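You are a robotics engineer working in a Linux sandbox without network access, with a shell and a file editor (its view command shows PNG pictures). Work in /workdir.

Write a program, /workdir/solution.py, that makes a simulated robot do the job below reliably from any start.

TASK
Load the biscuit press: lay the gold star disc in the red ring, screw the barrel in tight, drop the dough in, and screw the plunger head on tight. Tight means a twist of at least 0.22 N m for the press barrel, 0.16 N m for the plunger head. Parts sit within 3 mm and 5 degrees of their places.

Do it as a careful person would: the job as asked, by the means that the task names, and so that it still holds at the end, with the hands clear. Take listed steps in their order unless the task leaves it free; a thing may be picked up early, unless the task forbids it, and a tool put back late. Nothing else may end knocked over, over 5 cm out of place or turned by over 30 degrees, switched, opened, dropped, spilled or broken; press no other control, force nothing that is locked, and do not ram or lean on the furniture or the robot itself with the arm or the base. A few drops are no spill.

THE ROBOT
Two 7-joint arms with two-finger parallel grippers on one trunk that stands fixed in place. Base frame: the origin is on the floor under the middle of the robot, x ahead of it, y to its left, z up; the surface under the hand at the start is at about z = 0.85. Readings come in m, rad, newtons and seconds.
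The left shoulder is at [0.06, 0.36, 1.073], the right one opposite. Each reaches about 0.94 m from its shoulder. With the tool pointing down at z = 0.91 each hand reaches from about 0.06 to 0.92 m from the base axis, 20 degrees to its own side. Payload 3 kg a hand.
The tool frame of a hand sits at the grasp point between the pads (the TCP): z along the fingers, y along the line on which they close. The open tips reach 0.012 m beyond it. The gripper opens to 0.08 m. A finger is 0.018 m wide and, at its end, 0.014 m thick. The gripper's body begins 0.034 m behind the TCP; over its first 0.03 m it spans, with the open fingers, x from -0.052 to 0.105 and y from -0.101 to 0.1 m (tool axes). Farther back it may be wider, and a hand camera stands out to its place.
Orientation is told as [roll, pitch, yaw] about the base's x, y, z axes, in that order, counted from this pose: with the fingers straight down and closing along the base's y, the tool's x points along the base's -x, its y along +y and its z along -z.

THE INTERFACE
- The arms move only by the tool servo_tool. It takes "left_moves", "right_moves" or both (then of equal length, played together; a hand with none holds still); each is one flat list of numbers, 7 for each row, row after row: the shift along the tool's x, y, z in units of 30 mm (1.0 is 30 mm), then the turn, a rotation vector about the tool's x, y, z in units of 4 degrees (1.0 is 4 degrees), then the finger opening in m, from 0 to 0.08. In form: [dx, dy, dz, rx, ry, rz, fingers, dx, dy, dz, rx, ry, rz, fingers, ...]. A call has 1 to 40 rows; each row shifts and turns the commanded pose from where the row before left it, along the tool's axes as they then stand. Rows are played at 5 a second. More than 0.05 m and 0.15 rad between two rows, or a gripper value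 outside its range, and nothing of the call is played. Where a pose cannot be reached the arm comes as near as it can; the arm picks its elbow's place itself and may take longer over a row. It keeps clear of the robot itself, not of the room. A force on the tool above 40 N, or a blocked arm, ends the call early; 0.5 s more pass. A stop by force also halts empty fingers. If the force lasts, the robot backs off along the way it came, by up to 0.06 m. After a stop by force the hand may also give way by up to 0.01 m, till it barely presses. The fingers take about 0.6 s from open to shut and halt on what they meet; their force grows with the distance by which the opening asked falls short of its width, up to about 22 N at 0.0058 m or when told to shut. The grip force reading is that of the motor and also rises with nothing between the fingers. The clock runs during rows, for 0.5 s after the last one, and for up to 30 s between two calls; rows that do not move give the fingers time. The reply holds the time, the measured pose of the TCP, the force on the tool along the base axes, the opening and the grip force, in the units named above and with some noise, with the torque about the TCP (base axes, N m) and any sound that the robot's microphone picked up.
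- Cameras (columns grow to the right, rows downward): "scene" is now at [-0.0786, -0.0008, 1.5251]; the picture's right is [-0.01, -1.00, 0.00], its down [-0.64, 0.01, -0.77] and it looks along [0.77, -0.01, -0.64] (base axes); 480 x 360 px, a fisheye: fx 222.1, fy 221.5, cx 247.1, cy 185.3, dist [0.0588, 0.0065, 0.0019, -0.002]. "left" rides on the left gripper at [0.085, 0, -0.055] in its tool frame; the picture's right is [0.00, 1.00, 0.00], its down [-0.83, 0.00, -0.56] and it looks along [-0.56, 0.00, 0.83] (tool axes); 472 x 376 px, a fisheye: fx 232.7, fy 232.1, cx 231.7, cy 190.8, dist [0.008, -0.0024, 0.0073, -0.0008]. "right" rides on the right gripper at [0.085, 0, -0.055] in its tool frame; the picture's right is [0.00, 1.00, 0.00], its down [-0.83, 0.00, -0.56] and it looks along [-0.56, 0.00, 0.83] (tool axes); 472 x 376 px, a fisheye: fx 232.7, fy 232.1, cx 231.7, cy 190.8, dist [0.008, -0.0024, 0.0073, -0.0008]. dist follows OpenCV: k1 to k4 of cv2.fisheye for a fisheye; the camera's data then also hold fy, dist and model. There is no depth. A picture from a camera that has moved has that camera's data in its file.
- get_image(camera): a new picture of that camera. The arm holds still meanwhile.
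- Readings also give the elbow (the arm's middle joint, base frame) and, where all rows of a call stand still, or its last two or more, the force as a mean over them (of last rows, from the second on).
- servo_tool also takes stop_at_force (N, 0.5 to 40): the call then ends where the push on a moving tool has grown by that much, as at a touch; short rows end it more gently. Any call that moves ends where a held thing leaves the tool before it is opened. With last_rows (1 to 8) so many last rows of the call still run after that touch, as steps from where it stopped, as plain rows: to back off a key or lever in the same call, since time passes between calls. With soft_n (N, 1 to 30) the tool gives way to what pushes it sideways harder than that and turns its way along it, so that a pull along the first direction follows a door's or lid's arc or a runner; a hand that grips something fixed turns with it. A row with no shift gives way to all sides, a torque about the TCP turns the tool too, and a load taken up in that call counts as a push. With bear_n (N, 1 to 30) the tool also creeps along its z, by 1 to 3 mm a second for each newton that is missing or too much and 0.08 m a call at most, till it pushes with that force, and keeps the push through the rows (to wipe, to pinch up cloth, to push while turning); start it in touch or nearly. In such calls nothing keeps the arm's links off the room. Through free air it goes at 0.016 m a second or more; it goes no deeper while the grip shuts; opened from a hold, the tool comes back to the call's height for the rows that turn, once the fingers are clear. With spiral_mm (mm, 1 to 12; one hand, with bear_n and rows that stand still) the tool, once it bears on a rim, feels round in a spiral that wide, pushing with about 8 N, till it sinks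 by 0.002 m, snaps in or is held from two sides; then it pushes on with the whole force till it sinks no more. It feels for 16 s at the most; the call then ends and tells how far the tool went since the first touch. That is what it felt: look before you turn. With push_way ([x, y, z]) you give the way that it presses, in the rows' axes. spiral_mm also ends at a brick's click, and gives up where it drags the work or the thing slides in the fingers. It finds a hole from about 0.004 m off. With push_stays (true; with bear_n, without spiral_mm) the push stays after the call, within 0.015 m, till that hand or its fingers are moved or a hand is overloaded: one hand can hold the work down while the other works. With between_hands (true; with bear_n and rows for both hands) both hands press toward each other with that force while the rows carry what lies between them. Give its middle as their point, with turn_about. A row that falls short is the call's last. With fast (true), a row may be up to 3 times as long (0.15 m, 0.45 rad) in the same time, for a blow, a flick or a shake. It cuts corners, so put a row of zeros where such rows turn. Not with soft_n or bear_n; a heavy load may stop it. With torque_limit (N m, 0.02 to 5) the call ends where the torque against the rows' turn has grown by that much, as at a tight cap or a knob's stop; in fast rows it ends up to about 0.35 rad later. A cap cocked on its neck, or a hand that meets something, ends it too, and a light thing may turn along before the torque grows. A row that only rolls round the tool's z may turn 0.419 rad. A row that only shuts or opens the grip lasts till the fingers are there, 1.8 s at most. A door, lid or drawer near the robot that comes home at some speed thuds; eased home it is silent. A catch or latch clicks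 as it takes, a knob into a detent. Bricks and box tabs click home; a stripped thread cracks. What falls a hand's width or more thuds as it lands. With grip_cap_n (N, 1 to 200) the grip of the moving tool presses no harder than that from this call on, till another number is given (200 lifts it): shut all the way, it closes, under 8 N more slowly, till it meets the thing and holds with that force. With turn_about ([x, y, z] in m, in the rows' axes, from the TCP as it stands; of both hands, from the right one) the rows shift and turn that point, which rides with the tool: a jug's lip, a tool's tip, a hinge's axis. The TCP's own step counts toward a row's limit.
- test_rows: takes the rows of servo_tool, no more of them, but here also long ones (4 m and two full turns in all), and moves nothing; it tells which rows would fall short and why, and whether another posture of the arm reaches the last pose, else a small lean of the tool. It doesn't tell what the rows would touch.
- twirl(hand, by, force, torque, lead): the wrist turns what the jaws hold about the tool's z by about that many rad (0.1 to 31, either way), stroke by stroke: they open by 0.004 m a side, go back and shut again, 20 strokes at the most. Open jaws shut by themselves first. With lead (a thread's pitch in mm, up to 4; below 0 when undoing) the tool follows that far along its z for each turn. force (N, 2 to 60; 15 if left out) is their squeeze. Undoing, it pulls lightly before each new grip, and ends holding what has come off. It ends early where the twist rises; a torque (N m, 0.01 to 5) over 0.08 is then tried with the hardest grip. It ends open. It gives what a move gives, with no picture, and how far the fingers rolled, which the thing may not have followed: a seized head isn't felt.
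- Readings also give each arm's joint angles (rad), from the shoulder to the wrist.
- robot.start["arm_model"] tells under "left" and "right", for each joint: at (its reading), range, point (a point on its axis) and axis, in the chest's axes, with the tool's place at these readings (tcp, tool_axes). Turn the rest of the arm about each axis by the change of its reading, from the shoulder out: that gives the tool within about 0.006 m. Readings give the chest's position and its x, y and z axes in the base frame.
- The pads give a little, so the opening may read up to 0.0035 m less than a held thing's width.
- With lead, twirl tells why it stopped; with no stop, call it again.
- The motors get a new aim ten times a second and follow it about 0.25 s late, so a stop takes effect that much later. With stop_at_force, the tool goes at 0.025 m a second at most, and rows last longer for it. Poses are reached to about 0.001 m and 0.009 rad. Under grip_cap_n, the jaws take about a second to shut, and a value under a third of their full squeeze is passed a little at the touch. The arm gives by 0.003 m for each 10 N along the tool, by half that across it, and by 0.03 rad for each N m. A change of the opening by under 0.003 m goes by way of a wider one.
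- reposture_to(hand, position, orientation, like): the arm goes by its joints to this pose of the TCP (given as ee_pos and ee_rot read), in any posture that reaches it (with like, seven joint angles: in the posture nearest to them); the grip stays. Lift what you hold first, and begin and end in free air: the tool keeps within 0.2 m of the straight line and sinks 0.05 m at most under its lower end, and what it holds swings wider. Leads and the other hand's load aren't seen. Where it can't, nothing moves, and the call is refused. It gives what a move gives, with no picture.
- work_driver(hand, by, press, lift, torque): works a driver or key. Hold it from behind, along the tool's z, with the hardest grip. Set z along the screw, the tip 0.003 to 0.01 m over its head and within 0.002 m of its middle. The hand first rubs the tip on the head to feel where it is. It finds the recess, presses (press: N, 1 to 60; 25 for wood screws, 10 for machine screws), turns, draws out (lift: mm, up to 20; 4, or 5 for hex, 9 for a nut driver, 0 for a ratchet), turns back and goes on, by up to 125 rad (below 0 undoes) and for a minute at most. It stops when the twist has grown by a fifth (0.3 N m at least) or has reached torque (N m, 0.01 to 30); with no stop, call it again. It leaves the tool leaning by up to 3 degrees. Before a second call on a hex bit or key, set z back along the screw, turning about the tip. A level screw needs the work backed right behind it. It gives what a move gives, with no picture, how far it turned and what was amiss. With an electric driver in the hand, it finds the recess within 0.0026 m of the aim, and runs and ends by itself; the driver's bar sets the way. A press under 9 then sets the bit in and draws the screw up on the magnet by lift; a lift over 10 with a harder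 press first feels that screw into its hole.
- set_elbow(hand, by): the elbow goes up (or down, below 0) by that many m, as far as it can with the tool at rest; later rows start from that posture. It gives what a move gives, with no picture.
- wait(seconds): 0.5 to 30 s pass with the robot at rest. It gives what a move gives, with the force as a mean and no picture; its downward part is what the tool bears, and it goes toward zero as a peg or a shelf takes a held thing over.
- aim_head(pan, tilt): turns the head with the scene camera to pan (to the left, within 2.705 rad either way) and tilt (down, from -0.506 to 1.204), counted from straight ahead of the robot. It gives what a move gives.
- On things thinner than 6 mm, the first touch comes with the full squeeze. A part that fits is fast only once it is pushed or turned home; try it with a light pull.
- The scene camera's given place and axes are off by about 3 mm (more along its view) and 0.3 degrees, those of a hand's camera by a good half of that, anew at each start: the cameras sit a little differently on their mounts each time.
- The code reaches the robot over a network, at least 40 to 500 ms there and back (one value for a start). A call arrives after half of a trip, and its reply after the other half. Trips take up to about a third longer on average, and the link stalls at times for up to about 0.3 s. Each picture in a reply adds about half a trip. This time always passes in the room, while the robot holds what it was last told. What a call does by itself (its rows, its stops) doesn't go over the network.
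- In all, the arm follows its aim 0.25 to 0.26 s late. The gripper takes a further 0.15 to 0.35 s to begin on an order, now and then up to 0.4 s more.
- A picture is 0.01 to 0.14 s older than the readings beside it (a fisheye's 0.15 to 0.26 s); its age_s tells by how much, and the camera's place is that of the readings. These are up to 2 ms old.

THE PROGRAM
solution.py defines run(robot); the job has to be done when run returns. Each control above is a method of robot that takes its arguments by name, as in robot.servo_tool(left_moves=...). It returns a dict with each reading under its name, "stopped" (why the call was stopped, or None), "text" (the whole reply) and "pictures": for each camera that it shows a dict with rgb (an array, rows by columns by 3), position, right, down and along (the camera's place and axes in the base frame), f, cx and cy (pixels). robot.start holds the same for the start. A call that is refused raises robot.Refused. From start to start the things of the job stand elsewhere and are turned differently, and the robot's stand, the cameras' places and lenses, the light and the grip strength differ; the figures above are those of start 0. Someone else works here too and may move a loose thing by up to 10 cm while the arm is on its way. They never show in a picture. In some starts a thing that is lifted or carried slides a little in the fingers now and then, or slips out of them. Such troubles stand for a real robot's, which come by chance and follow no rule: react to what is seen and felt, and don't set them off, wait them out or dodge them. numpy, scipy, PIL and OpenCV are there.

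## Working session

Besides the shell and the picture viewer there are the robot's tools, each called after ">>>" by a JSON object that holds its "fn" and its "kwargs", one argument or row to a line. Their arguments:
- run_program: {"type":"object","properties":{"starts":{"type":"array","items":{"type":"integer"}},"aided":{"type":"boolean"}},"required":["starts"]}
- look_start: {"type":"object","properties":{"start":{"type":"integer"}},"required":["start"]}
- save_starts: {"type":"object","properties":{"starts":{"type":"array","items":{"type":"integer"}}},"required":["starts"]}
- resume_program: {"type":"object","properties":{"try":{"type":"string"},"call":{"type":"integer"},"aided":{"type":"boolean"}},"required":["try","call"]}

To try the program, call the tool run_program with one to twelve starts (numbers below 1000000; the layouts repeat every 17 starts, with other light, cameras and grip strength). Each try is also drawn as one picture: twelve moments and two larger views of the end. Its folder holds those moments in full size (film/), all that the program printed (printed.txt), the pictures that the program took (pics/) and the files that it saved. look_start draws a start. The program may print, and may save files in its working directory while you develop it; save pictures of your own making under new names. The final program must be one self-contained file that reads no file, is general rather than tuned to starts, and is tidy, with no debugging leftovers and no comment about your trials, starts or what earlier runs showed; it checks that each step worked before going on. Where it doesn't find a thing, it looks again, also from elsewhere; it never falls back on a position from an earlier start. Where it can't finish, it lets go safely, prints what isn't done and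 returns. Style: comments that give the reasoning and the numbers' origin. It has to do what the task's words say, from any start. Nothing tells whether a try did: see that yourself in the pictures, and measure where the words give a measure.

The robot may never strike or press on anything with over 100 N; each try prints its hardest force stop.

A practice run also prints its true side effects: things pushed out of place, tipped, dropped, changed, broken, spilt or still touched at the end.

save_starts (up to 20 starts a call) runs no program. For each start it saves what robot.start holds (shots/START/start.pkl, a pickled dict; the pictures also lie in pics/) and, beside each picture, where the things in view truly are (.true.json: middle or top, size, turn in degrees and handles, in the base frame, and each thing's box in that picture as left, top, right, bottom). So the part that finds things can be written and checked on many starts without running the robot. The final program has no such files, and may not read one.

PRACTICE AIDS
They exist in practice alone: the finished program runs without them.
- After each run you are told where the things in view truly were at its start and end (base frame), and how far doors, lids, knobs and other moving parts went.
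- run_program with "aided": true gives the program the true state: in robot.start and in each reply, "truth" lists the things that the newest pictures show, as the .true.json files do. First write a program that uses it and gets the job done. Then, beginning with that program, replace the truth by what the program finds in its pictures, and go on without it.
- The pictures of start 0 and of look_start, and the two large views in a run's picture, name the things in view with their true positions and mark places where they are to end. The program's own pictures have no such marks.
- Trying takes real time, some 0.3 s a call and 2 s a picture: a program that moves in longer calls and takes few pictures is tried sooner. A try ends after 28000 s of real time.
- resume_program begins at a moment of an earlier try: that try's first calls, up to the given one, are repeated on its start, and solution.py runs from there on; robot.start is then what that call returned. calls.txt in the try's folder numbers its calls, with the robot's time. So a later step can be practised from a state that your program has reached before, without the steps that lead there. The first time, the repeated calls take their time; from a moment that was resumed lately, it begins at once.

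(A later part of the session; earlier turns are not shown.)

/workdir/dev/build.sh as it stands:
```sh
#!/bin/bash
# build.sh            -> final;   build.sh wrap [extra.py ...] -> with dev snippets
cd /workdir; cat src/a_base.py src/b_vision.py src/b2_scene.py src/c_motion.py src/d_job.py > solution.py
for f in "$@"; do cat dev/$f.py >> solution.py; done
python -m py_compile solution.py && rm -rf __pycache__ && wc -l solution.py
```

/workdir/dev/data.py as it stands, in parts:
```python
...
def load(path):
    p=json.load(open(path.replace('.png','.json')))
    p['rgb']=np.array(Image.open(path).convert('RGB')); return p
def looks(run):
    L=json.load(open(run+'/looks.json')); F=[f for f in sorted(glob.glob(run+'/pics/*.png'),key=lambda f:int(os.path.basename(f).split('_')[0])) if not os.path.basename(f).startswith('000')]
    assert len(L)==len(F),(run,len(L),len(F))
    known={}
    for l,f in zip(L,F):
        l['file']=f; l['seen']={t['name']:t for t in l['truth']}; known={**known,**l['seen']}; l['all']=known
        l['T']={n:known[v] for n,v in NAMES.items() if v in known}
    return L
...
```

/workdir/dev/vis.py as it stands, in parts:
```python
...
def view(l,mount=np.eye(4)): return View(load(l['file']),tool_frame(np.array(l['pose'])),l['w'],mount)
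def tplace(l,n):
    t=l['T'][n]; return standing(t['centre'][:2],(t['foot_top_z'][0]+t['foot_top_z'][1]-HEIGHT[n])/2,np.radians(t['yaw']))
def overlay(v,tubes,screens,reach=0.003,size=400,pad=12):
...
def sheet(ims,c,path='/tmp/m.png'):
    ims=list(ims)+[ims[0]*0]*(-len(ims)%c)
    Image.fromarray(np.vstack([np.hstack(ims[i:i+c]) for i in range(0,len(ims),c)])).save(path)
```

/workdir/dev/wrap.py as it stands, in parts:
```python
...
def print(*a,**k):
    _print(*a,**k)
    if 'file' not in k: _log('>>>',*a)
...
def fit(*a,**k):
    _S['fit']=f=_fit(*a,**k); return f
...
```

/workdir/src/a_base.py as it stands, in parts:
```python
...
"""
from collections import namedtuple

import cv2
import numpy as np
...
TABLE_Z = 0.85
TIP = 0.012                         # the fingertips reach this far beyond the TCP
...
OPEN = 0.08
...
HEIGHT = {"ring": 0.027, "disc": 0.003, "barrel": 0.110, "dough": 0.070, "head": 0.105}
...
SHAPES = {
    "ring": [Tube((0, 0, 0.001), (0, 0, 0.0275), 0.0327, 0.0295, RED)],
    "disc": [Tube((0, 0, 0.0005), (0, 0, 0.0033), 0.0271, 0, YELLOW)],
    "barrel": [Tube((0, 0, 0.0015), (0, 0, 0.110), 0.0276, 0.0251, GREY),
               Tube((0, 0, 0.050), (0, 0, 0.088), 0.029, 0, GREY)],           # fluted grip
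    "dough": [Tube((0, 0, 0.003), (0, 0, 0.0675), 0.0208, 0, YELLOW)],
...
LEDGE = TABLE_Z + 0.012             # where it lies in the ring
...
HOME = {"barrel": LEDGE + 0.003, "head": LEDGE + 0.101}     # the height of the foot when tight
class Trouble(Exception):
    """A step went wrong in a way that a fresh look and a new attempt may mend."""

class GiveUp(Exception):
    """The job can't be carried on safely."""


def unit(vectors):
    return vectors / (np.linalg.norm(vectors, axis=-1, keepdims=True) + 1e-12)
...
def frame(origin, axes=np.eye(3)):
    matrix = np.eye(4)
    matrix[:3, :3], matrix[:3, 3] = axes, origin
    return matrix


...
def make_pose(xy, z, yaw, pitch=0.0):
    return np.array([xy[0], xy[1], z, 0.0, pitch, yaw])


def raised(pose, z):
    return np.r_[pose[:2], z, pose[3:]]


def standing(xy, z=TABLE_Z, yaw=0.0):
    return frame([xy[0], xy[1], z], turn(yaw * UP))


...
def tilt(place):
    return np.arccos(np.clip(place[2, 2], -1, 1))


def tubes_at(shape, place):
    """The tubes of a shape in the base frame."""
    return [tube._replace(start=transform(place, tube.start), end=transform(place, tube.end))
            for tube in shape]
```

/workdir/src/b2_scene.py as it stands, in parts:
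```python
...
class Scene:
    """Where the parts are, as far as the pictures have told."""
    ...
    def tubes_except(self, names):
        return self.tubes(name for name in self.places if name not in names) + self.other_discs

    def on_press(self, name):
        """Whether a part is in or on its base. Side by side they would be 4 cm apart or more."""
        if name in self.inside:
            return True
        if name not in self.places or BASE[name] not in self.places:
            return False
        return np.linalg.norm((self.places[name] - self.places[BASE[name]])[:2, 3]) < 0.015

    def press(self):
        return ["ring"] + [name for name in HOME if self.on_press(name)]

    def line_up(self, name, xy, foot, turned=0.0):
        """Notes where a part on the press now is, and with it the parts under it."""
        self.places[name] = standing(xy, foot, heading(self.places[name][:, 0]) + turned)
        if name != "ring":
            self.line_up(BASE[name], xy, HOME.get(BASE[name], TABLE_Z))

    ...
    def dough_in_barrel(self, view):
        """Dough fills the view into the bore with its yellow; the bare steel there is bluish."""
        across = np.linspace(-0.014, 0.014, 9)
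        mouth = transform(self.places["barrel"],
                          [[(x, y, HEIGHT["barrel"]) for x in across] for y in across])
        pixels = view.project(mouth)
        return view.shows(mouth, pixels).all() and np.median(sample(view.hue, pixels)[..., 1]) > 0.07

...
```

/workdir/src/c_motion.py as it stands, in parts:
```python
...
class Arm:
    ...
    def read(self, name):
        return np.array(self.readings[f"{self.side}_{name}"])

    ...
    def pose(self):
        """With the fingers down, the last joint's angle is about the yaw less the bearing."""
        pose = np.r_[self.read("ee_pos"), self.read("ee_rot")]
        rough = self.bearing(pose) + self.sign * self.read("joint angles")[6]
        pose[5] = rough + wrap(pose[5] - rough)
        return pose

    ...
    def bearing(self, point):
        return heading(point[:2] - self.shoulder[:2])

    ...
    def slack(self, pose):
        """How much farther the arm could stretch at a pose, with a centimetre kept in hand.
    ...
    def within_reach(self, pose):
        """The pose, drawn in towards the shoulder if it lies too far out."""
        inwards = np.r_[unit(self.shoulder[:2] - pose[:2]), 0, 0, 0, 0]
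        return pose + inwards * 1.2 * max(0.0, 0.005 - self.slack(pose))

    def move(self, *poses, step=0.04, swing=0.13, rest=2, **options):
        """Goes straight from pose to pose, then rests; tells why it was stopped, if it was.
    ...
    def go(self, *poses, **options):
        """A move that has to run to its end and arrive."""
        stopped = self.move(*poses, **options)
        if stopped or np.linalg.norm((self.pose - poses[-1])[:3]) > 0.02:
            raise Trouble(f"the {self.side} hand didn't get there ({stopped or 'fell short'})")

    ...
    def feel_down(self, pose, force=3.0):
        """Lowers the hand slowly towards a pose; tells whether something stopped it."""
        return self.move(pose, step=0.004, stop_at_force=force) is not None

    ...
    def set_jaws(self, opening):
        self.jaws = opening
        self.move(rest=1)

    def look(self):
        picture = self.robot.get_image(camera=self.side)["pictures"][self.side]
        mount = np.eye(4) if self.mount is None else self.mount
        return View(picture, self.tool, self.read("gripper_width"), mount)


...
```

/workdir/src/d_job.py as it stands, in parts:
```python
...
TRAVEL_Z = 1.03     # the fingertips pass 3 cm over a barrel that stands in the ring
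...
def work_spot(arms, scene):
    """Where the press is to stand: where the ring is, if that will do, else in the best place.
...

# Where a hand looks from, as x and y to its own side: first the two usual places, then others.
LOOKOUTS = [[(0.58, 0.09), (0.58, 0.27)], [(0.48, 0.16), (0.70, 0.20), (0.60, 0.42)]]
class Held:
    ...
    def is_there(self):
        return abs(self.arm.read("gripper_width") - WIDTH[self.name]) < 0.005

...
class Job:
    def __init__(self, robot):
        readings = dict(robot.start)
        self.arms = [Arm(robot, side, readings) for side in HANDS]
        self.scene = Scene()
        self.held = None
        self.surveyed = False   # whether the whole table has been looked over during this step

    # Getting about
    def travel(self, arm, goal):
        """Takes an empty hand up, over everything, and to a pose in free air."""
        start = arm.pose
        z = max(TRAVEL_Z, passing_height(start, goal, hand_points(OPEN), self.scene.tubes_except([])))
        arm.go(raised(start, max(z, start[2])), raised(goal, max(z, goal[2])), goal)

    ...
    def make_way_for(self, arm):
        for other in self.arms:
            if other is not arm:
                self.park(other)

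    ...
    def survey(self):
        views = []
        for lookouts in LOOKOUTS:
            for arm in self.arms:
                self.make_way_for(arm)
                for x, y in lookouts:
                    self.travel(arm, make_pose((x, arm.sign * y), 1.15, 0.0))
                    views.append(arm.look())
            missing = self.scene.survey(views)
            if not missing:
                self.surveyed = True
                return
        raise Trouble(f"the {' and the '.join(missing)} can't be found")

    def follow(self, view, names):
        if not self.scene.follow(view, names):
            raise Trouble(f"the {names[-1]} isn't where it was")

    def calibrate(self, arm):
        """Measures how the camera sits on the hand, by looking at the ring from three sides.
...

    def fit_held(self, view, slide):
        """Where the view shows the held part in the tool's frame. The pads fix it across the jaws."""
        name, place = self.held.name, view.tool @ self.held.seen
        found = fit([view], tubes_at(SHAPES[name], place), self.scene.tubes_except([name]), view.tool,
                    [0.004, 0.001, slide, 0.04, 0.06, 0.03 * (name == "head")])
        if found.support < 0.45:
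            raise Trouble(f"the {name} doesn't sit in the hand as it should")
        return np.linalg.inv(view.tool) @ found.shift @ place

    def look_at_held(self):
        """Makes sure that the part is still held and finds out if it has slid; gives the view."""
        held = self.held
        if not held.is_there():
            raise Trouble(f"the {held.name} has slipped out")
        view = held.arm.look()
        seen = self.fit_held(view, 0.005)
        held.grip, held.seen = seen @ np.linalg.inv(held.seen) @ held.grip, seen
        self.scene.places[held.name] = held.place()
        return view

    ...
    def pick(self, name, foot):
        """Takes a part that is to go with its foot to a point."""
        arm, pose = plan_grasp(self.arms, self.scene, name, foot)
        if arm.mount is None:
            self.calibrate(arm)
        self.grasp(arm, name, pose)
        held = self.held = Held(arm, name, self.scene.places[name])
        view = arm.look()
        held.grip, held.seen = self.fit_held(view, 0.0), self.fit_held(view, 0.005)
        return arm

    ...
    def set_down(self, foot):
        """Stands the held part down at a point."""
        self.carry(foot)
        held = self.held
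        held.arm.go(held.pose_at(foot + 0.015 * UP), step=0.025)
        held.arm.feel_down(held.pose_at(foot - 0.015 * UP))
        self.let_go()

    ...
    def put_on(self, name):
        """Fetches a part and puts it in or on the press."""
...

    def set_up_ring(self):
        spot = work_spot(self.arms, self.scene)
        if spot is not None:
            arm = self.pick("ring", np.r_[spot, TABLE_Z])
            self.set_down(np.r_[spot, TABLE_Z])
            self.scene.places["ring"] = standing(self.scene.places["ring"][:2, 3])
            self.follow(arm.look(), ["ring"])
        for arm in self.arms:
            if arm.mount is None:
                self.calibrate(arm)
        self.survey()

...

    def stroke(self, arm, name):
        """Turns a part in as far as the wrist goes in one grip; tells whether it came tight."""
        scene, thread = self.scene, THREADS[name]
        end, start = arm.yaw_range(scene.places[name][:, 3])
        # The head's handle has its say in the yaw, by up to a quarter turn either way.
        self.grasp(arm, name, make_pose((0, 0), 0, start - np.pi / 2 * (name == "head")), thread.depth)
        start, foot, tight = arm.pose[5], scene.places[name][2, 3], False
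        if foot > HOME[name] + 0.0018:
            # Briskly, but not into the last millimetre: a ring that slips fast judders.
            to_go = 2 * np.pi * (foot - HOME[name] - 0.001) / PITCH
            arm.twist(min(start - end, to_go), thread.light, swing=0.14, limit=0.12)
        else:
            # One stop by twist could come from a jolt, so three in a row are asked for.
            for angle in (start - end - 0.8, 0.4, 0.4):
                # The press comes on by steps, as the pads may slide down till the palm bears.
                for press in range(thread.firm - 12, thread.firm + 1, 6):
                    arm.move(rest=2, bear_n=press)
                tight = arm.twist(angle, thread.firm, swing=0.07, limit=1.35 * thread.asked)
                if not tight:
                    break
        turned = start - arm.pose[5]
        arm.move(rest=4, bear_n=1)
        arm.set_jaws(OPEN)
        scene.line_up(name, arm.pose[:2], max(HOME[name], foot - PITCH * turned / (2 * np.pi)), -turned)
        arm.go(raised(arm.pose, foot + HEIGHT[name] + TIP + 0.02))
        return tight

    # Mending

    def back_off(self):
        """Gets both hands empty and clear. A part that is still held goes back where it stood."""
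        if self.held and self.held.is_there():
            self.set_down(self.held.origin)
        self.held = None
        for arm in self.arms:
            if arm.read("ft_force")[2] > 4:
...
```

```bash
cd /workdir; cat dev/wrap.py dev/inject.py dev/x_drop.py dev/vis.py dev/data.py; ls runs | tail -30
```

```text
# ======== dev wrapper: logging only (never part of the final program) ========
import json as _json, time as _time, sys as _sys
_NAMES = {'ring':'press foot ring','disc':'star disc','barrel':'press barrel','dough':'chilled dough log','head':'plunger head'}
_LOG=open('log.txt','w'); _LOOKS=[]; _S={'truth':{},'t':0,'n':0,'fit':None}
np.set_printoptions(suppress=True, precision=4, linewidth=200)
def _log(*a): print('%3d %6.1f'%(_S['n'],_S['t']),*a,file=_LOG,flush=True)
_print=print
def print(*a,**k):
    _print(*a,**k)
    if 'file' not in k: _log('>>>',*a)
class _Proxy:
    def __init__(s,r): s.r=r; s.start=r.start; s.Refused=r.Refused; s.note(r.start)
    def note(s,rep):
        for t in rep.get('truth',[]): _S['truth'][t['name']]=t
        _S['t']=rep.get('time_s',_S['t'])
        if rep.get('stopped') and 'torque' not in rep['stopped'] and 'grew' not in rep['stopped']: _log('   STOP',rep['stopped'][:150])
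        skip = ('stops so far','time_s','left_','right_','chest','head pan','left joints','right joints','truth')
        for l in rep['text'].split('\n'):
            if l.strip() and not l.startswith(skip) and 'as much as was asked' not in l and 'age_s' not in l and 'taken' not in l: _log('      |',l[:170])
        return rep
    def __getattr__(s,k):
        def f(**kw):
            _S['n']+=1
            t0=_time.time()
            try: return s.note(getattr(s.r,k)(**kw))
            finally: w=_S.setdefault('wall',{}).setdefault(k,[0,0]); w[0]+=1; w[1]+=round(_time.time()-t0,2)
        return f
def _err(name,place):
    t=_S['truth'].get(_NAMES[name])
    if not t: return ''
    return 'err %s tilt %.1f/%s'%(np.round((transform(place,(0,0,HEIGHT[name]/2))-t['centre'])*1000,1),np.degrees(tilt(place)),t['tilt'])
_fit=fit
def fit(*a,**k):
    _S['fit']=f=_fit(*a,**k); return f
def _wrap(cls,name,after):
    old=getattr(cls,name)
    def new(self,*a,**k):
        r=None
        try:
            r=old(self,*a,**k); return r
        finally: after(self,r,*a,**k)
    setattr(cls,name,new)
def _sup(): f=_S['fit']; return 'sup %.2f sight %.2f'%(f.support,f.in_sight) if f else ''
_wrap(Arm,'look',lambda s,r:_LOOKS.append({'n':_S['n'],'cam':s.side,'t':_S['t'],'truth':list(_S['truth'].values()),'w':float(s.read('gripper_width')),'pose':s.pose.tolist(),'mount':None if s.mount is None else s.mount.tolist(),'tag':_sys._getframe(2).f_code.co_name}))
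_wrap(Scene,'follow',lambda s,r,v,names,**k:_log('follow',_sys._getframe(3).f_code.co_name,'+'.join(names),r,_sup(),_err(names[-1],s.places[names[-1]])))
_wrap(Scene,'survey',lambda s,r,v:_log('survey',r,s.inside,'; '.join('%s %s %s'%(n,np.round(p[:3,3],3),_err(n,p)) for n,p in s.places.items())))
_wrap(Job,'calibrate',lambda s,r,a:_log('calibrate',a.side,_sup(),_err('ring',s.scene.places['ring']),'' if a.mount is None else np.round(a.mount[:3,3]*1000,1)))
_wrap(Job,'look_at_held',lambda s,r:_log('held',s.held.name,_sup(),_err(s.held.name,s.held.place()),'foot in tool',np.round(s.held.grip[:3,3]*1000,1)))
_wrap(Job,'pick',lambda s,r,n,f:r and _log('PICKED',n,r.side,r.pose,'w',r.read('gripper_width'),'F',r.read('finger_force'),_sup(),_err(n,s.held.place()),np.round(s.held.grip[:3,3]*1000,1),np.round(s.held.seen[:3,3]*1000,1)))
_wrap(Arm,'feel_down',lambda s,r,*a,**k:_log('feel_down',r,s.pose[:3],'foot',None if not _S['job'].held else _S['job'].held.place()[:3,3]))
_wrap(Job,'__init__',lambda s,r,robot:_S.update(job=s))
_wrap(Arm,'twist',lambda arm,r,angle,press,**k:_log('twist %.2f %d'%(angle,press),k,r,arm.pose[:3],'q7',arm.read('joint angles')[6],'F',arm.read('ft_force'),'T',arm.read('wrist_torque')[2]))
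def _rel():
    t=_S['truth']
    y=[t.get(_NAMES[n],{}).get('yaw',0) or 0 for n in ('ring','barrel','head')]; return 'rel b-r %d h-b %d'%((y[1]-y[0])%360,(y[2]-y[1])%360)
_wrap(Job,'screw_on',lambda s,r,n:_log('SCREWED',n,_rel()))
_wrap(Job,'grasp',lambda s,r,a,n,*k:n in HOME and s.scene.on_press(n) and _log('   before stroke',_rel()))
_run=run
def run(robot):
    try: _run(_Proxy(robot))
    finally:
        _json.dump(_LOOKS,open('looks.json','w')); _log('end, cpu',_time.process_time(),_S.get('wall'))

# ======== dev: fault injection - the jaws open for a moment somewhere along a carry ========
_INJ={'rng':None,'armed':None,'count':{}}
_P={'ring':0.5,'disc':0.8,'barrel':0.7,'dough':0.7,'head':0.7}
_carry=Job.carry
def _carry2(self,foot):
    if _INJ['rng'] is None: _INJ['rng']=np.random.default_rng(int(1e6*abs(self.scene.other_discs[0].start[:2].sum())))
    n=self.held.name
    if _INJ['count'].get(n,0)<1 and _INJ['rng'].random()<_P[n]: _INJ['armed']=n
    _INJ['count'][n]=_INJ['count'].get(n,0)+1
    _carry(self,foot)
Job.carry=_carry2
_ga=_Proxy.__getattr__
def _ga2(s,k):
    f=_ga(s,k)
    def g(**kw):
        n=_INJ['armed']
        if n and k=='servo_tool':
            _INJ['armed']=None; key=[x for x in kw if x.endswith('_moves')][0]; rows=np.array(kw[key]).reshape(-1,7)
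            i=int(_INJ['rng'].integers(1,max(2,len(rows)-5))); rows=np.vstack([rows]+[rows[-1:]*0]*min(3,40-len(rows))); rows[i:i+4,6]=min(0.08,WIDTH[n]+0.012); kw[key]=rows.ravel().tolist()
            rep=f(**kw); s.note(s.r.wait(seconds=3)); _S['n']+=2; r2=s.note(s.r.get_image(camera='scene')); t=_S['truth'][_NAMES[n]]
            print('INJECTED',n,'row',i,'of',len(rows),'from',np.round(_S['job'].held.origin[:2],3),'->',t['centre'],'tilt',t['tilt'],'' if any(x['name']==t['name'] for x in r2['truth']) else '(not in scene view)')
            return rep
        return f(**kw)
    return g
_Proxy.__getattr__=_ga2

# ======== dev: drop statistics without assembling ========
def run(robot):
    robot=_Proxy(robot); job=Job(robot); job.survey()
    for k in _P: _P[k]=1
    def truth_places():
        for n in SHAPES:
            t=_S['truth'][_NAMES[n]]
            if t['tilt']<3: job.scene.places[n]=standing(t['centre'][:2],TABLE_Z if t['foot_top_z'][0]<.853 else t['foot_top_z'][0],np.radians(t['yaw']))
    try:
        for a in job.arms: job.calibrate(a)
        xy=job.scene.places['ring'][:2,3]; job.surveyed=True
        for n,z in (('head',.972),('barrel',.874),('dough',.933),('disc',.8845)):
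            for k in range(2):
                try:
                    truth_places(); _INJ['count']={}
                    job.pick(n,np.r_[xy,z]); job.carry(np.r_[xy,z])
                except Trouble as e: print('trouble',e); 
                job.held=None; job.back_off()
                t=_S['truth'][_NAMES[n]]
                if t['tilt']>3 or n=='disc' or t['foot_top_z'][0]>.853: break
            if t['tilt']>3 or n=='disc':
                for arm in job.arms:
                    job.make_way_for(arm)
                    for x,y in LOOKOUTS[0]: job.travel(arm,make_pose((x,arm.sign*y),1.15,0.0)); arm.look()
                t=_S['truth'][_NAMES[n]]; print('   settled',t)
                job.scene.places[n]=standing((2,2)); _S['truth'][_NAMES[n]]=dict(t,tilt=90)
    except Trouble as e: print('trouble',e)
    _json.dump(_LOOKS,open('looks.json','w')); _log('end, cpu',_time.process_time(),_S.get('wall'))
import sys; sys.path.insert(0,'/workdir/dev')
import glob as _g
exec(''.join(open(f).read() for f in ['/workdir/src/'+n+'.py' for n in ('a_base','b_vision','b2_scene','c_motion','d_job')] if _g.glob(f)))
from data import *
np.set_printoptions(suppress=True,precision=2,linewidth=200)
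def view(l,mount=np.eye(4)): return View(load(l['file']),tool_frame(np.array(l['pose'])),l['w'],mount)
def tplace(l,n):
    t=l['T'][n]; return standing(t['centre'][:2],(t['foot_top_z'][0]+t['foot_top_z'][1]-HEIGHT[n])/2,np.radians(t['yaw']))
def overlay(v,tubes,screens,reach=0.003,size=400,pad=12):
    P,o,w,_,g,_=measure(v,tubes,screens,reach); uv=v.project(P)
    if not len(P): return np.zeros((size,size,3),np.uint8)
    c=(uv.max(0)+uv.min(0))/2; h=(uv.max(0)-uv.min(0)).max()/2+pad; s=size/(2*h)
    M=np.array([[s,0,size/2-s*c[0]],[0,s,size/2-s*c[1]]])
    im=cv2.warpAffine((np.clip(v.rgb/2.2,0,1)**0.7*255).astype(np.uint8),M,(size,size),flags=cv2.INTER_CUBIC)
    e=v.project(P+g/(g*g).sum(1)[:,None]*o[:,None])
    for a,b,ww in zip(uv,e,w):
        cv2.circle(im,tuple(int(x) for x in M@np.r_[a,1]),1,(0,255,0),-1)
        if ww>0.1: cv2.circle(im,tuple(int(x) for x in M@np.r_[b,1]),1,(0,120,255),-1)
    return im
def sheet(ims,c,path='/tmp/m.png'):
    ims=list(ims)+[ims[0]*0]*(-len(ims)%c)
    Image.fromarray(np.vstack([np.hstack(ims[i:i+c]) for i in range(0,len(ims),c)])).save(path)
import json, glob, os, numpy as np
from PIL import Image
NAMES = {'ring':'press foot ring','disc':'star disc','barrel':'press barrel','dough':'chilled dough log','head':'plunger head'}
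def load(path):
    p=json.load(open(path.replace('.png','.json')))
    p['rgb']=np.array(Image.open(path).convert('RGB')); return p
def looks(run):
    L=json.load(open(run+'/looks.json')); F=[f for f in sorted(glob.glob(run+'/pics/*.png'),key=lambda f:int(os.path.basename(f).split('_')[0])) if not os.path.basename(f).startswith('000')]
    assert len(L)==len(F),(run,len(L),len(F))
    known={}
    for l,f in zip(L,F):
        l['file']=f; l['seen']={t['name']:t for t in l['truth']}; known={**known,**l['seen']}; l['all']=known
        l['T']={n:known[v] for n,v in NAMES.items() if v in known}
    return L
RUNS=sorted(glob.glob('/workdir/runs/01[78]_*'))
013_start0
014_start0
015_start0
016_start1
016_start2
017_start3
017_start4
017_start5
017_start6
017_start7
017_start8
018_start10
018_start11
018_start12
018_start13
018_start14
018_start15
018_start16
018_start19
018_start2
018_start9
019_start0
020_start0
021_start14
021_start4
021_start7
022_start0
022_start10
022_start11
022_start5
```

```bash
cd /workdir; ls runs/022_start11; cat runs/022_start11/printed.txt; cut -c1-220 runs/022_start11/log.txt | head -150
```

```text
calls.txt
film
film.png
log.txt
looks.json
pics
printed.txt
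solution.py
INJECTED head row 5 of 23 from [ 0.753 -0.253] -> [0.752, -0.252, 0.902] tilt 0 
INJECTED head row 3 of 23 from [ 0.753 -0.252] -> [0.752, -0.25, 0.902] tilt 0 
INJECTED barrel row 7 of 19 from [0.598 0.006] -> [0.642, -0.15, 0.878] tilt 90 
   settled {'name': 'press barrel', 'centre': [0.642, -0.15, 0.878], 'size': [0.055, 0.055, 0.11], 'yaw': -131.0, 'tilt': 90, 'foot_top_z': [0.84, 0.916]}
trouble the dough doesn't sit in the hand as it should
INJECTED dough row 13 of 25 from [0.732 0.101] -> [0.675, -0.078, 0.885] tilt 0 
INJECTED disc row 8 of 25 from [0.619 0.178] -> [0.607, 0.025, 0.851] tilt 0 
   settled {'name': 'star disc', 'centre': [0.607, 0.025, 0.851], 'size': [0.055, 0.055, 0.003], 'yaw': -82.0, 'tilt': 0, 'foot_top_z': [0.85, 0.853]}
 10   15.7 survey [] set() head [ 0.751 -0.253  0.85 ] err [-2.  -0.5  0.5] tilt 0.0/0; barrel [0.598 0.004 0.85 ] err [ 0.4 -2.   0. ] tilt 0.0/0; ring [ 0.59  -0.246  0.85 ] err [-0.6 -1.3  0.5] tilt 0.0/0; disc [0.619
 17   45.8 calibrate left sup 0.93 sight 1.00 err [0.3 0.  0.5] tilt 0.0/0 [ 1.5 -0.2 -0.1]
 24   68.1 calibrate right sup 0.86 sight 1.00 err [ 0.1 -0.8  0.5] tilt 0.0/0 [ 0.3  2.3 -2.7]
 26   77.2 follow grasp head True sup 0.87 sight 0.94 err [ 0.2 -0.   0.5] tilt 0.0/0
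 28   79.6 follow grasp head True sup 0.88 sight 0.92 err [0.3 0.  0.5] tilt 0.0/0
 29   83.5 feel_down False [ 0.7535 -0.2542  0.9511] foot None
 33   87.8 PICKED head right [ 0.7534 -0.253   0.9484  0.      0.     -0.943 ] w 0.0135 F 40.9 sup 0.98 sight 0.78 err [ 0.8 -1.1 -0.5] tilt 0.4/0 [ 0.1  0.1 98.4] [ 0.2  0.1 98. ]
 34   94.1       | heard: thud
 36   98.0 >>> INJECTED head row 5 of 23 from [ 0.753 -0.253] -> [0.752, -0.252, 0.902] tilt 0 
 39  104.6 follow grasp head True sup 0.76 sight 0.93 err [ 1.  -0.4  0.5] tilt 0.0/0
 41  107.1 follow grasp head True sup 0.89 sight 0.92 err [ 0.8 -0.2  0.5] tilt 0.0/0
 42  111.1 feel_down False [ 0.7527 -0.252   0.95  ] foot None
 44  112.8 PICKED head right [ 0.7526 -0.2521  0.9501 -0.007  -0.003  -0.946 ] w 0.013 F 41.4 sup 0.97 sight 0.77 err [ 1.3 -0.4 -0.5] tilt 0.5/0 [  0.1   0.9 100.1] [ 0.3  0.9 99.8]
 45  119.1       | heard: thud
 47  123.0 >>> INJECTED head row 3 of 23 from [ 0.753 -0.252] -> [0.752, -0.25, 0.902] tilt 0 
 50  128.9 follow grasp barrel True sup 0.66 sight 0.72 err [ 0.2 -0.1  0. ] tilt 0.0/0
 52  131.2 follow grasp barrel True sup 0.75 sight 0.73 err [0.2 0.1 0. ] tilt 0.0/0
 53  136.1 feel_down False [0.5977 0.0036 0.9418] foot None
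 56  139.4 PICKED barrel right [ 0.5982  0.0065  0.9367 -0.002  -0.005   0.543 ] w 0.0545 F 40.8 sup 0.59 sight 0.52 err [0.6 0.7 0. ] tilt 0.7/0 [ 0.2 -0.5 86.7] [ 0.4 -0.5 86.2]
 59  148.9 >>> INJECTED barrel row 7 of 19 from [0.598 0.006] -> [0.642, -0.15, 0.878] tilt 90 
 70  169.5 >>>    settled {'name': 'press barrel', 'centre': [0.642, -0.15, 0.878], 'size': [0.055, 0.055, 0.11], 'yaw': -131.0, 'tilt': 90, 'foot_top_z': [0.84, 0.916]}
 73  176.5 follow grasp dough True sup 0.90 sight 1.00 err [0.7 0.1 0. ] tilt 0.0/0
 75  179.1 follow grasp dough True sup 0.93 sight 1.00 err [ 2.2 -0.4  0. ] tilt 0.0/0
 76  183.5 feel_down False [0.7311 0.1005 0.9041] foot None
 79  187.0 >>> trouble the dough doesn't sit in the hand as it should
 82  192.2 follow grasp dough True sup 0.87 sight 1.00 err [0.9 0.5 0. ] tilt 0.0/0
 84  194.8 follow grasp dough True sup 0.90 sight 1.00 err [ 2.4 -0.4  0. ] tilt 0.0/0
 86  200.5 feel_down False [0.7308 0.1003 0.9062] foot None
 89  204.2 PICKED dough left [ 0.7319  0.1014  0.903   0.     -0.25   -0.358 ] w 0.0416 F 40.6 sup 0.83 sight 0.67 err [ 2.2 -1.3  0.3] tilt 1.9/0 [12.5  0.5 51.2] [12.7  0.3 49. ]
 92  214.8 >>> INJECTED dough row 13 of 25 from [0.732 0.101] -> [0.675, -0.078, 0.885] tilt 0 
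 95  221.7 follow grasp disc True sup 1.00 sight 1.00 err [0.5 0.2 0.6] tilt 0.5/0
 97  224.4 follow grasp disc True sup 1.00 sight 1.00 err [0.9 0.2 0.7] tilt 1.2/0
 98  228.0 feel_down False [0.6182 0.1778 0.8771] foot None
100  230.1 PICKED disc left [ 0.6182  0.1778  0.8771  0.     -0.251  -0.647 ] w 0.0533 F 40.9 sup 1.00 sight 0.75 err [ 1.1  0.3 -0.3] tilt 0.1/0 [0.9 1.  4.8] [-0.9  1.   6.1]
103  240.6 >>> INJECTED disc row 8 of 25 from [0.619 0.178] -> [0.607, 0.025, 0.851] tilt 0 
113  258.9 >>>    settled {'name': 'star disc', 'centre': [0.607, 0.025, 0.851], 'size': [0.055, 0.055, 0.003], 'yaw': -82.0, 'tilt': 0, 'foot_top_z': [0.85, 0.853]}
113  258.9 end, cpu 19.616812648 {'servo_tool': [67, 135.02999999999997], 'get_image': [36, 61.96999999999999]}
```

```bash
cd /workdir; cat > /tmp/a.py <<'E'
import sys; sys.path.insert(0,'/workdir/dev')
exec(open('/workdir/dev/vis.py').read())
run='/workdir/runs/022_start11'
L=json.load(open(run+'/looks.json'))
F=sorted(glob.glob(run+'/pics/*.png'),key=lambda f:int(os.path.basename(f).split('_')[0]))
print([os.path.basename(f) for f in F])
print([(l['n'],l['cam'],l['tag']) for l in L])
E
python /tmp/a.py
```

```text
['000_scene.png', '000_left.png', '000_right.png', '003_left.png', '006_left.png', '010_right.png', '012_right.png', '016_left.png', '019_left.png', '022_left.png', '026_right.png', '029_right.png', '032_right.png', '035_right.png', '037_right.png', '043_right.png', '047_scene.png', '051_right.png', '053_right.png', '057_right.png', '061_scene.png', '064_right.png', '067_right.png', '072_right.png', '076_scene.png', '081_left.png', '083_left.png', '087_right.png', '089_right.png', '093_left.png', '095_left.png', '100_left.png', '103_left.png', '105_left.png', '111_left.png', '115_scene.png', '118_left.png',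 '120_left.png', '124_left.png', '128_scene.png', '131_left.png', '133_left.png', '137_right.png', '139_right.png']
[(3, 'left', 'survey'), (5, 'left', 'survey'), (8, 'right', 'survey'), (10, 'right', 'survey'), (13, 'left', 'calibrate'), (15, 'left', 'calibrate'), (17, 'left', 'calibrate'), (20, 'right', 'calibrate'), (22, 'right', 'calibrate'), (24, 'right', 'calibrate'), (26, 'right', 'grasp'), (28, 'right', 'grasp'), (33, 'right', 'pick'), (39, 'right', 'grasp'), (41, 'right', 'grasp'), (44, 'right', 'pick'), (50, 'right', 'grasp'), (52, 'right', 'grasp'), (56, 'right', 'pick'), (63, 'left', 'run'), (65, 'left', 'run'), (68, 'right', 'run'), (70, 'right', 'run'), (73, 'left', 'grasp'), (75, 'left', 'grasp'), (79, 'left', 'pick'), (82, 'left', 'grasp'), (84, 'left', 'grasp'), (89, 'left', 'pick'), (95, 'left', 'grasp'), (97, 'left', 'grasp'), (100, 'left', 'pick'), (106, 'left', 'run'), (108, 'left', 'run'), (111, 'right', 'run'), (113, 'right', 'run')]
```

```bash
cd /workdir; cat > /tmp/a.py <<'E'
from PIL import Image
import numpy as np
r='/workdir/runs/022_start11/pics/'
ims=[np.array(Image.open(r+f).convert('RGB')) for f in ['093_left.png','095_left.png','100_left.png','103_left.png','105_left.png','111_left.png']]
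Image.fromarray(np.vstack([np.hstack(ims[:3]),np.hstack(ims[3:])])).save('/tmp/m.png')
E
python /tmp/a.py
```

```text
(no output)
```

View /tmp/m.png

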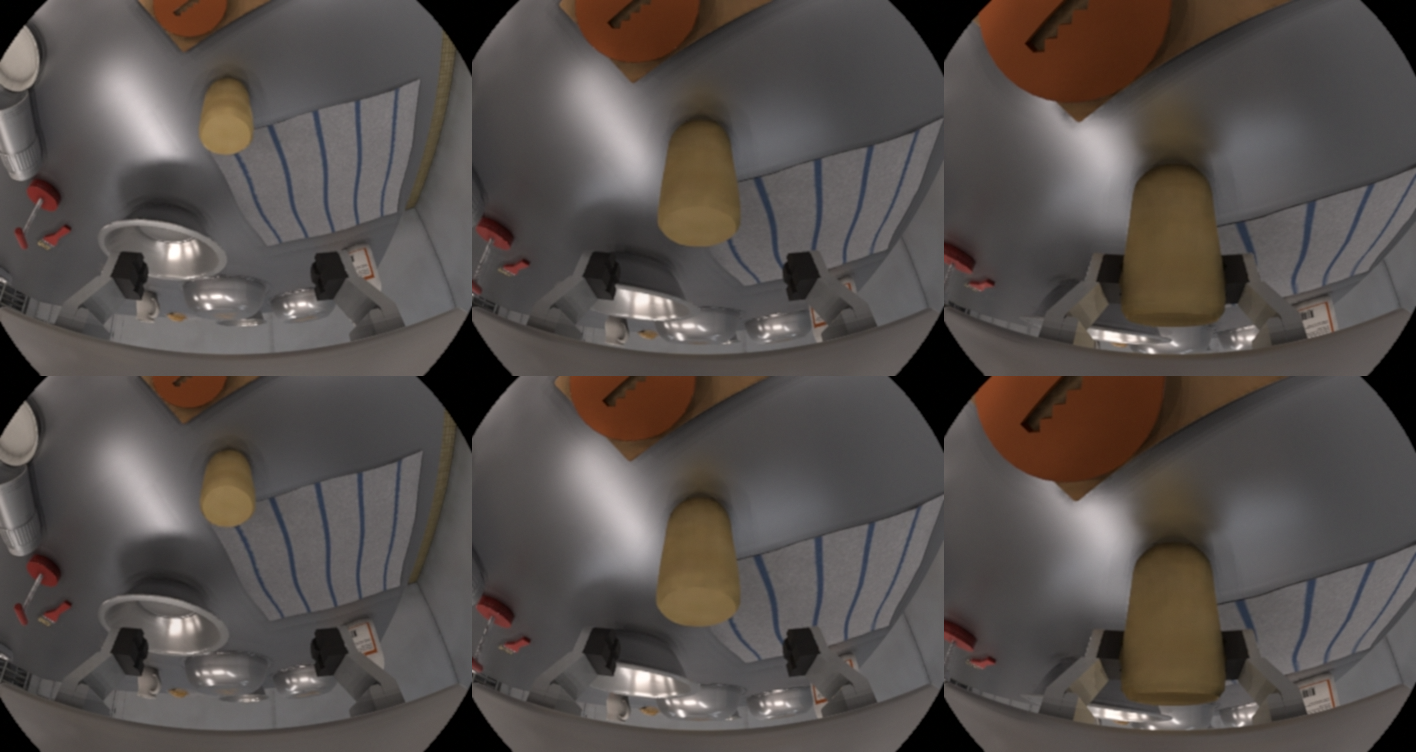

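```bash
cd /workdir; cat > dev/data.py <<'E'
import json, glob, os, numpy as np
from PIL import Image
NAMES = {'ring':'press foot ring','disc':'star disc','barrel':'press barrel','dough':'chilled dough log','head':'plunger head'}
def load(path):
    p=json.load(open(path.replace('.png','.json')))
    p['rgb']=np.array(Image.open(path).convert('RGB')); return p
def looks(run):
    L=json.load(open(run+'/looks.json')); F=[f for f in sorted(glob.glob(run+'/pics/*.png'),key=lambda f:int(os.path.basename(f).split('_')[0])) if not os.path.basename(f).startswith('000') and 'scene' not in f]
    assert len(L)==len(F),(run,len(L),len(F))
    known={}
    for l,f in zip(L,F):
        l['file']=f; l['seen']={t['name']:t for t in l['truth']}; known={**known,**l['seen']}; l['all']=known
        l['T']={n:known[v] for n,v in NAMES.items() if v in known}
    return L
RUNS=sorted(glob.glob('/workdir/runs/01[78]_*'))
E
cat > /tmp/a.py <<'E'
import sys; sys.path.insert(0,'/workdir/dev')
exec(open('/workdir/dev/vis.py').read())
L=looks('/workdir/runs/022_start11')
ims=[]
for l in L:
    if l['n'] in (75,79,84,89):
        v=view(l,np.array(l['mount'])); p=tplace(l,'dough'); print(l['T']['dough'], l['pose'])
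        ims.append(overlay(v,tubes_at(SHAPES['dough'],p),[]))
        if l['n'] in (79,89):
          for dx in (0,0.002):
            q=p.copy(); q[0,3]+=dx
            for slide in (0,0.005):
                f=fit([v],tubes_at(SHAPES['dough'],q),[],v.tool,[0.004,0.001,slide,0.04,0.06,0])
                print(l['n'],dx,slide,f.support,f.in_sight,((f.shift@q)[:3,3]-p[:3,3])*1000,np.degrees(tilt(f.shift@q)))
                if dx: ims.append(overlay(v,tubes_at(SHAPES['dough'],f.shift@q),[]))
sheet(ims,4)
E
python /tmp/a.py
```

```text
{'name': 'chilled dough log', 'centre': [0.73, 0.101, 0.885], 'size': [0.042, 0.042, 0.07], 'yaw': -152.0, 'tilt': 0, 'foot_top_z': [0.85, 0.92]} [0.731, 0.1016, 0.9482, 0.0, -0.248, -0.3510000000000002]
{'name': 'chilled dough log', 'centre': [0.73, 0.101, 0.885], 'size': [0.042, 0.042, 0.07], 'yaw': -152.0, 'tilt': 0, 'foot_top_z': [0.85, 0.92]} [0.7319, 0.1003, 0.9041, 0.004, -0.255, -0.3510000000000001]
79 0 0 0.4953431055418608 0.726027397260274 [1.19 0.42 1.02] 2.6317831796534006
79 0 0.005 0.8591379249481571 0.7534246575342466 [1.21 0.34 2.24] 2.32286236796901
79 0.002 0 0.4352849896141911 0.726027397260274 [1.7  0.06 0.38] 1.7452902232544054
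79 0.002 0.005 0.8405940178631642 0.7671232876712328 [1.19 0.33 2.26] 2.3412282080368017
{'name': 'chilled dough log', 'centre': [0.73, 0.101, 0.885], 'size': [0.042, 0.042, 0.07], 'yaw': -152.0, 'tilt': 0, 'foot_top_z': [0.85, 0.92]} [0.7311, 0.1022, 0.9459, 0.0, -0.25, -0.3580000000000001]
{'name': 'chilled dough log', 'centre': [0.731, 0.102, 0.885], 'size': [0.042, 0.042, 0.07], 'yaw': -152.0, 'tilt': 0, 'foot_top_z': [0.85, 0.92]} [0.7319, 0.1014, 0.903, 0.0, -0.25, -0.3580000000000001]
89 0 0 0.47350775260650524 0.7534246575342466 [ 0.82 -0.13  1.05] 3.091371534880516
89 0 0.005 0.8292339001430128 0.684931506849315 [ 0.9  -0.24  2.39] 2.6792184729814417
89 0.002 0 0.3960934054170716 0.7534246575342466 [ 1.39 -0.56  0.49] 2.590189436324128
89 0.002 0.005 0.8092630368309294 0.684931506849315 [ 0.87 -0.27  2.41] 2.5224910901388493
```

View /tmp/m.png

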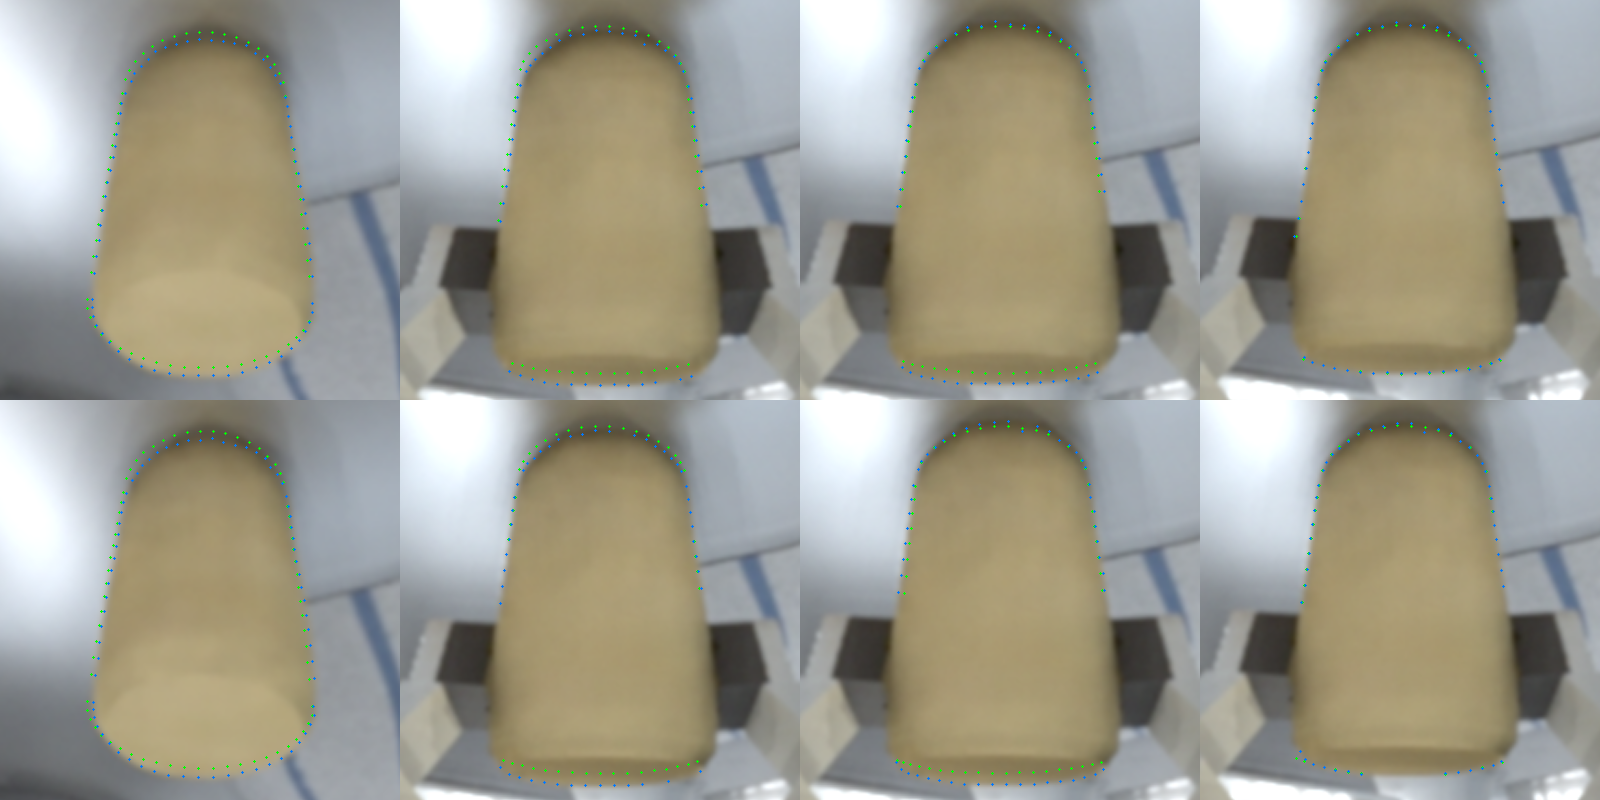

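```bash
cd /workdir; python - <<'E'
import re
p='src/d_job.py'; s=open(p).read()
def rep(a,b,cnt=1):
    global s
    assert s.count(a)==cnt,(a,s.count(a)); s=s.replace(a,b)
rep('''    def fit_held(self, view, slide):
        """Where the view shows the held part in the tool's frame. The pads fix it across the jaws."""
        name, place = self.held.name, view.tool @ self.held.seen
        found = fit([view], tubes_at(SHAPES[name], place), self.scene.tubes_except([name]), view.tool,
                    [0.004, 0.001, slide, 0.04, 0.06, 0.03 * (name == "head")])
        if found.support < 0.45:
            raise Trouble(f"the {name} doesn't sit in the hand as it should")
''','''    def fit_held(self, view, loose=True):
        """Where the view shows the held part in the tool's frame.

        The pads fix it across the jaws. Till it is loose, its support fixes its height and tilt.
        """
        name, place = self.held.name, view.tool @ self.held.seen
        spread = [0.004, 0.001, 0.005 * loose, 0.04 * loose, 0.06 * loose, 0.03 * (name == "head")]
        found = fit([view], tubes_at(SHAPES[name], place), self.scene.tubes_except([name]),
                    view.tool, spread)
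        if loose and found.support < 0.45:
            raise Trouble(f"the {name} doesn't sit in the hand as it should")
''')
rep("seen = self.fit_held(view, 0.005)","seen = self.fit_held(view)")
rep("self.fit_held(view, 0.0), self.fit_held(view, 0.005)","self.fit_held(view, loose=False), self.fit_held(view)")
rep('''        self.surveyed = False   # whether the whole table has been looked over during this step
''','''        self.tight = set()
        self.surveyed = False   # whether the whole table has been looked over during this step
''')
rep('''            missing = self.scene.survey(views)
            if not missing:
                self.surveyed = True
                return
''','''            missing = self.scene.survey(views)
            if "dough" in missing and self.scene.on_press("barrel"):
                views.append(self.look_down_on("barrel"))
                missing = self.scene.survey(views)
            if not missing:
                self.tight &= set(self.scene.press())
                self.surveyed = True
                return
''')
rep('''    def follow(self, view, names):
''','''    def nearest_arm(self, name):
        above = np.r_[self.scene.places[name][:2, 3], TRAVEL_Z, 0, 0, 0]
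        return max(self.arms, key=lambda arm: arm.slack(above))

    def look_down_on(self, name):
        """Gives a view of a part from the nearest hand, with the TCP 0.1 m above it."""
        arm, place = self.nearest_arm(name), self.scene.places[name]
        self.make_way_for(arm)
        above = make_pose(place[:2, 3], place[2, 3] + HEIGHT[name] + 0.1, arm.bearing(place[:, 3]))
        self.travel(arm, arm.within_reach(above))
        return arm.look()

    def follow(self, view, names):
''')
a=s.index("    def set_up_ring(self):"); b=s.index("    def stroke(self")
s=s[:a]+'''    def set_up(self):
        """Stands the ring where it can be worked on, and measures both cameras' seats on it."""
        spot = work_spot(self.arms, self.scene)
        if spot is None and all(arm.mount is not None for arm in self.arms):
            return
        if spot is not None:
            arm = self.pick("ring", np.r_[spot, TABLE_Z])
            self.set_down(np.r_[spot, TABLE_Z])
            self.scene.places["ring"] = standing(self.scene.places["ring"][:2, 3])
            self.follow(arm.look(), ["ring"])
        for arm in self.arms:
            if arm.mount is None:
                self.calibrate(arm)
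        self.survey()

    def lay_disc(self):
        scene = self.scene
        if scene.on_press("disc"):
            view = self.look_down_on("disc")
        else:
            self.set_up()
            view = self.put_on("disc").look()
            scene.places["disc"] = standing(scene.places["ring"][:2, 3], LEDGE)
        self.follow(view, ["disc"])
        if abs(scene.places["disc"][2, 3] - LEDGE) > 0.003 or tilt(scene.places["disc"]) > 0.07:
            raise Trouble("the disc doesn't lie flat in the ring")
        del scene.places["disc"]
        scene.inside.add("disc")

    def drop_dough(self):
        scene = self.scene
        arm = self.put_on("dough")
        del scene.places["dough"]
        arm.go(raised(arm.pose, arm.pose[2] + 0.04))
        view = arm.look()
        self.follow(view, scene.press())
        if not scene.dough_in_barrel(view):
            raise Trouble("the dough isn't in the barrel")
        scene.inside.add("dough")

    def screw_on(self, name):
        """Puts a threaded part on, runs it in stroke by stroke, and tightens it."""
        scene = self.scene
        if not scene.on_press(name):
            self.put_on(name)
        arm = self.nearest_arm(name)
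        if not any(self.stroke(arm, name) for _ in range(12)):
            raise Trouble(f"the {name} doesn't come tight")
        self.follow(arm.look(), [name])
        if abs(scene.places[name][2, 3] - HOME[name]) > 0.0025 or tilt(scene.places[name]) > 0.07:
            raise Trouble(f"the {name} isn't home")
        scene.line_up(name, scene.places[name][:2, 3], HOME[name])
        self.tight.add(name)

'''+s[b:]
a=s.index("    # Mending")
s=s[:a]+'''    def steps_left(self):
        steps = [("disc", "lay the star disc in the ring", self.lay_disc),
                 ("barrel", "screw the barrel in tight", lambda: self.screw_on("barrel")),
                 ("dough", "drop the dough in", self.drop_dough),
                 ("head", "screw the plunger head on tight", lambda: self.screw_on("head"))]
        return [(words, step) for name, words, step in steps
                if name not in self.scene.inside | self.tight]

    # Mending

    def back_off(self):
        """Gets both hands empty and open. A part that is still held goes back where it stood."""
        try:
            if self.held and self.held.is_there():
                self.set_down(self.held.origin)
        except self.mishaps:
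            if self.held:
                arm = self.held.arm
                arm.feel_down(raised(arm.pose, TABLE_Z + TIP))
        self.held = None
        for arm in self.arms:
            if arm.read("ft_force")[2] > 4:
                arm.move(rest=4, bear_n=1)
            if arm.read("gripper_width") < OPEN - 0.005:
                arm.set_jaws(OPEN)

    def work(self):
        """Takes the steps in their order. After any trouble, it starts from what it then sees."""
        troubles, in_doubt = 0, True
        while self.steps_left() and troubles < PATIENCE:
            try:
                if in_doubt:
                    self.back_off()
                    self.survey()
                    in_doubt = False
                    continue
                words, step = self.steps_left()[0]
                step()
                self.surveyed = False
                print(f"Done: {words}.")
            except self.mishaps as trouble:
                print(f"Looking again, because {trouble}.")
                troubles, in_doubt = troubles + 1, True

    def withdraw(self):
        """Leaves the hands empty and clear of the work."""
        for action in (self.back_off, *(partial(self.park, arm) for arm in self.arms)):
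            try:
                action()
            except self.mishaps as trouble:
                print(f"A hand may not be clear, because {trouble}.")


def run(robot):
    job = Job(robot)
    job.work()
    job.withdraw()
    for words, _ in job.steps_left():
        print(f"Not done: {words}.")
'''
rep('''        self.scene = Scene()
''','''        self.mishaps = (Trouble, robot.Refused)
        self.scene = Scene()
''')
rep('''# Where a hand looks from''','''PATIENCE = 12       # troubles after which the job is given up

# Where a hand looks from''')
rep('lambda: self.screw_on("barrel")','partial(self.screw_on, "barrel")')
rep('lambda: self.screw_on("head")','partial(self.screw_on, "head")')
open(p,'w').write(s)

p='src/a_base.py'; s=open(p).read()
rep('''class GiveUp(Exception):
    """The job can't be carried on safely."""


''','')
rep("from collections import namedtuple\n","from collections import namedtuple\nfrom functools import partial\n")
open(p,'w').write(s)
E
dev/build.sh wrap
```

```text
1297 solution.py
```

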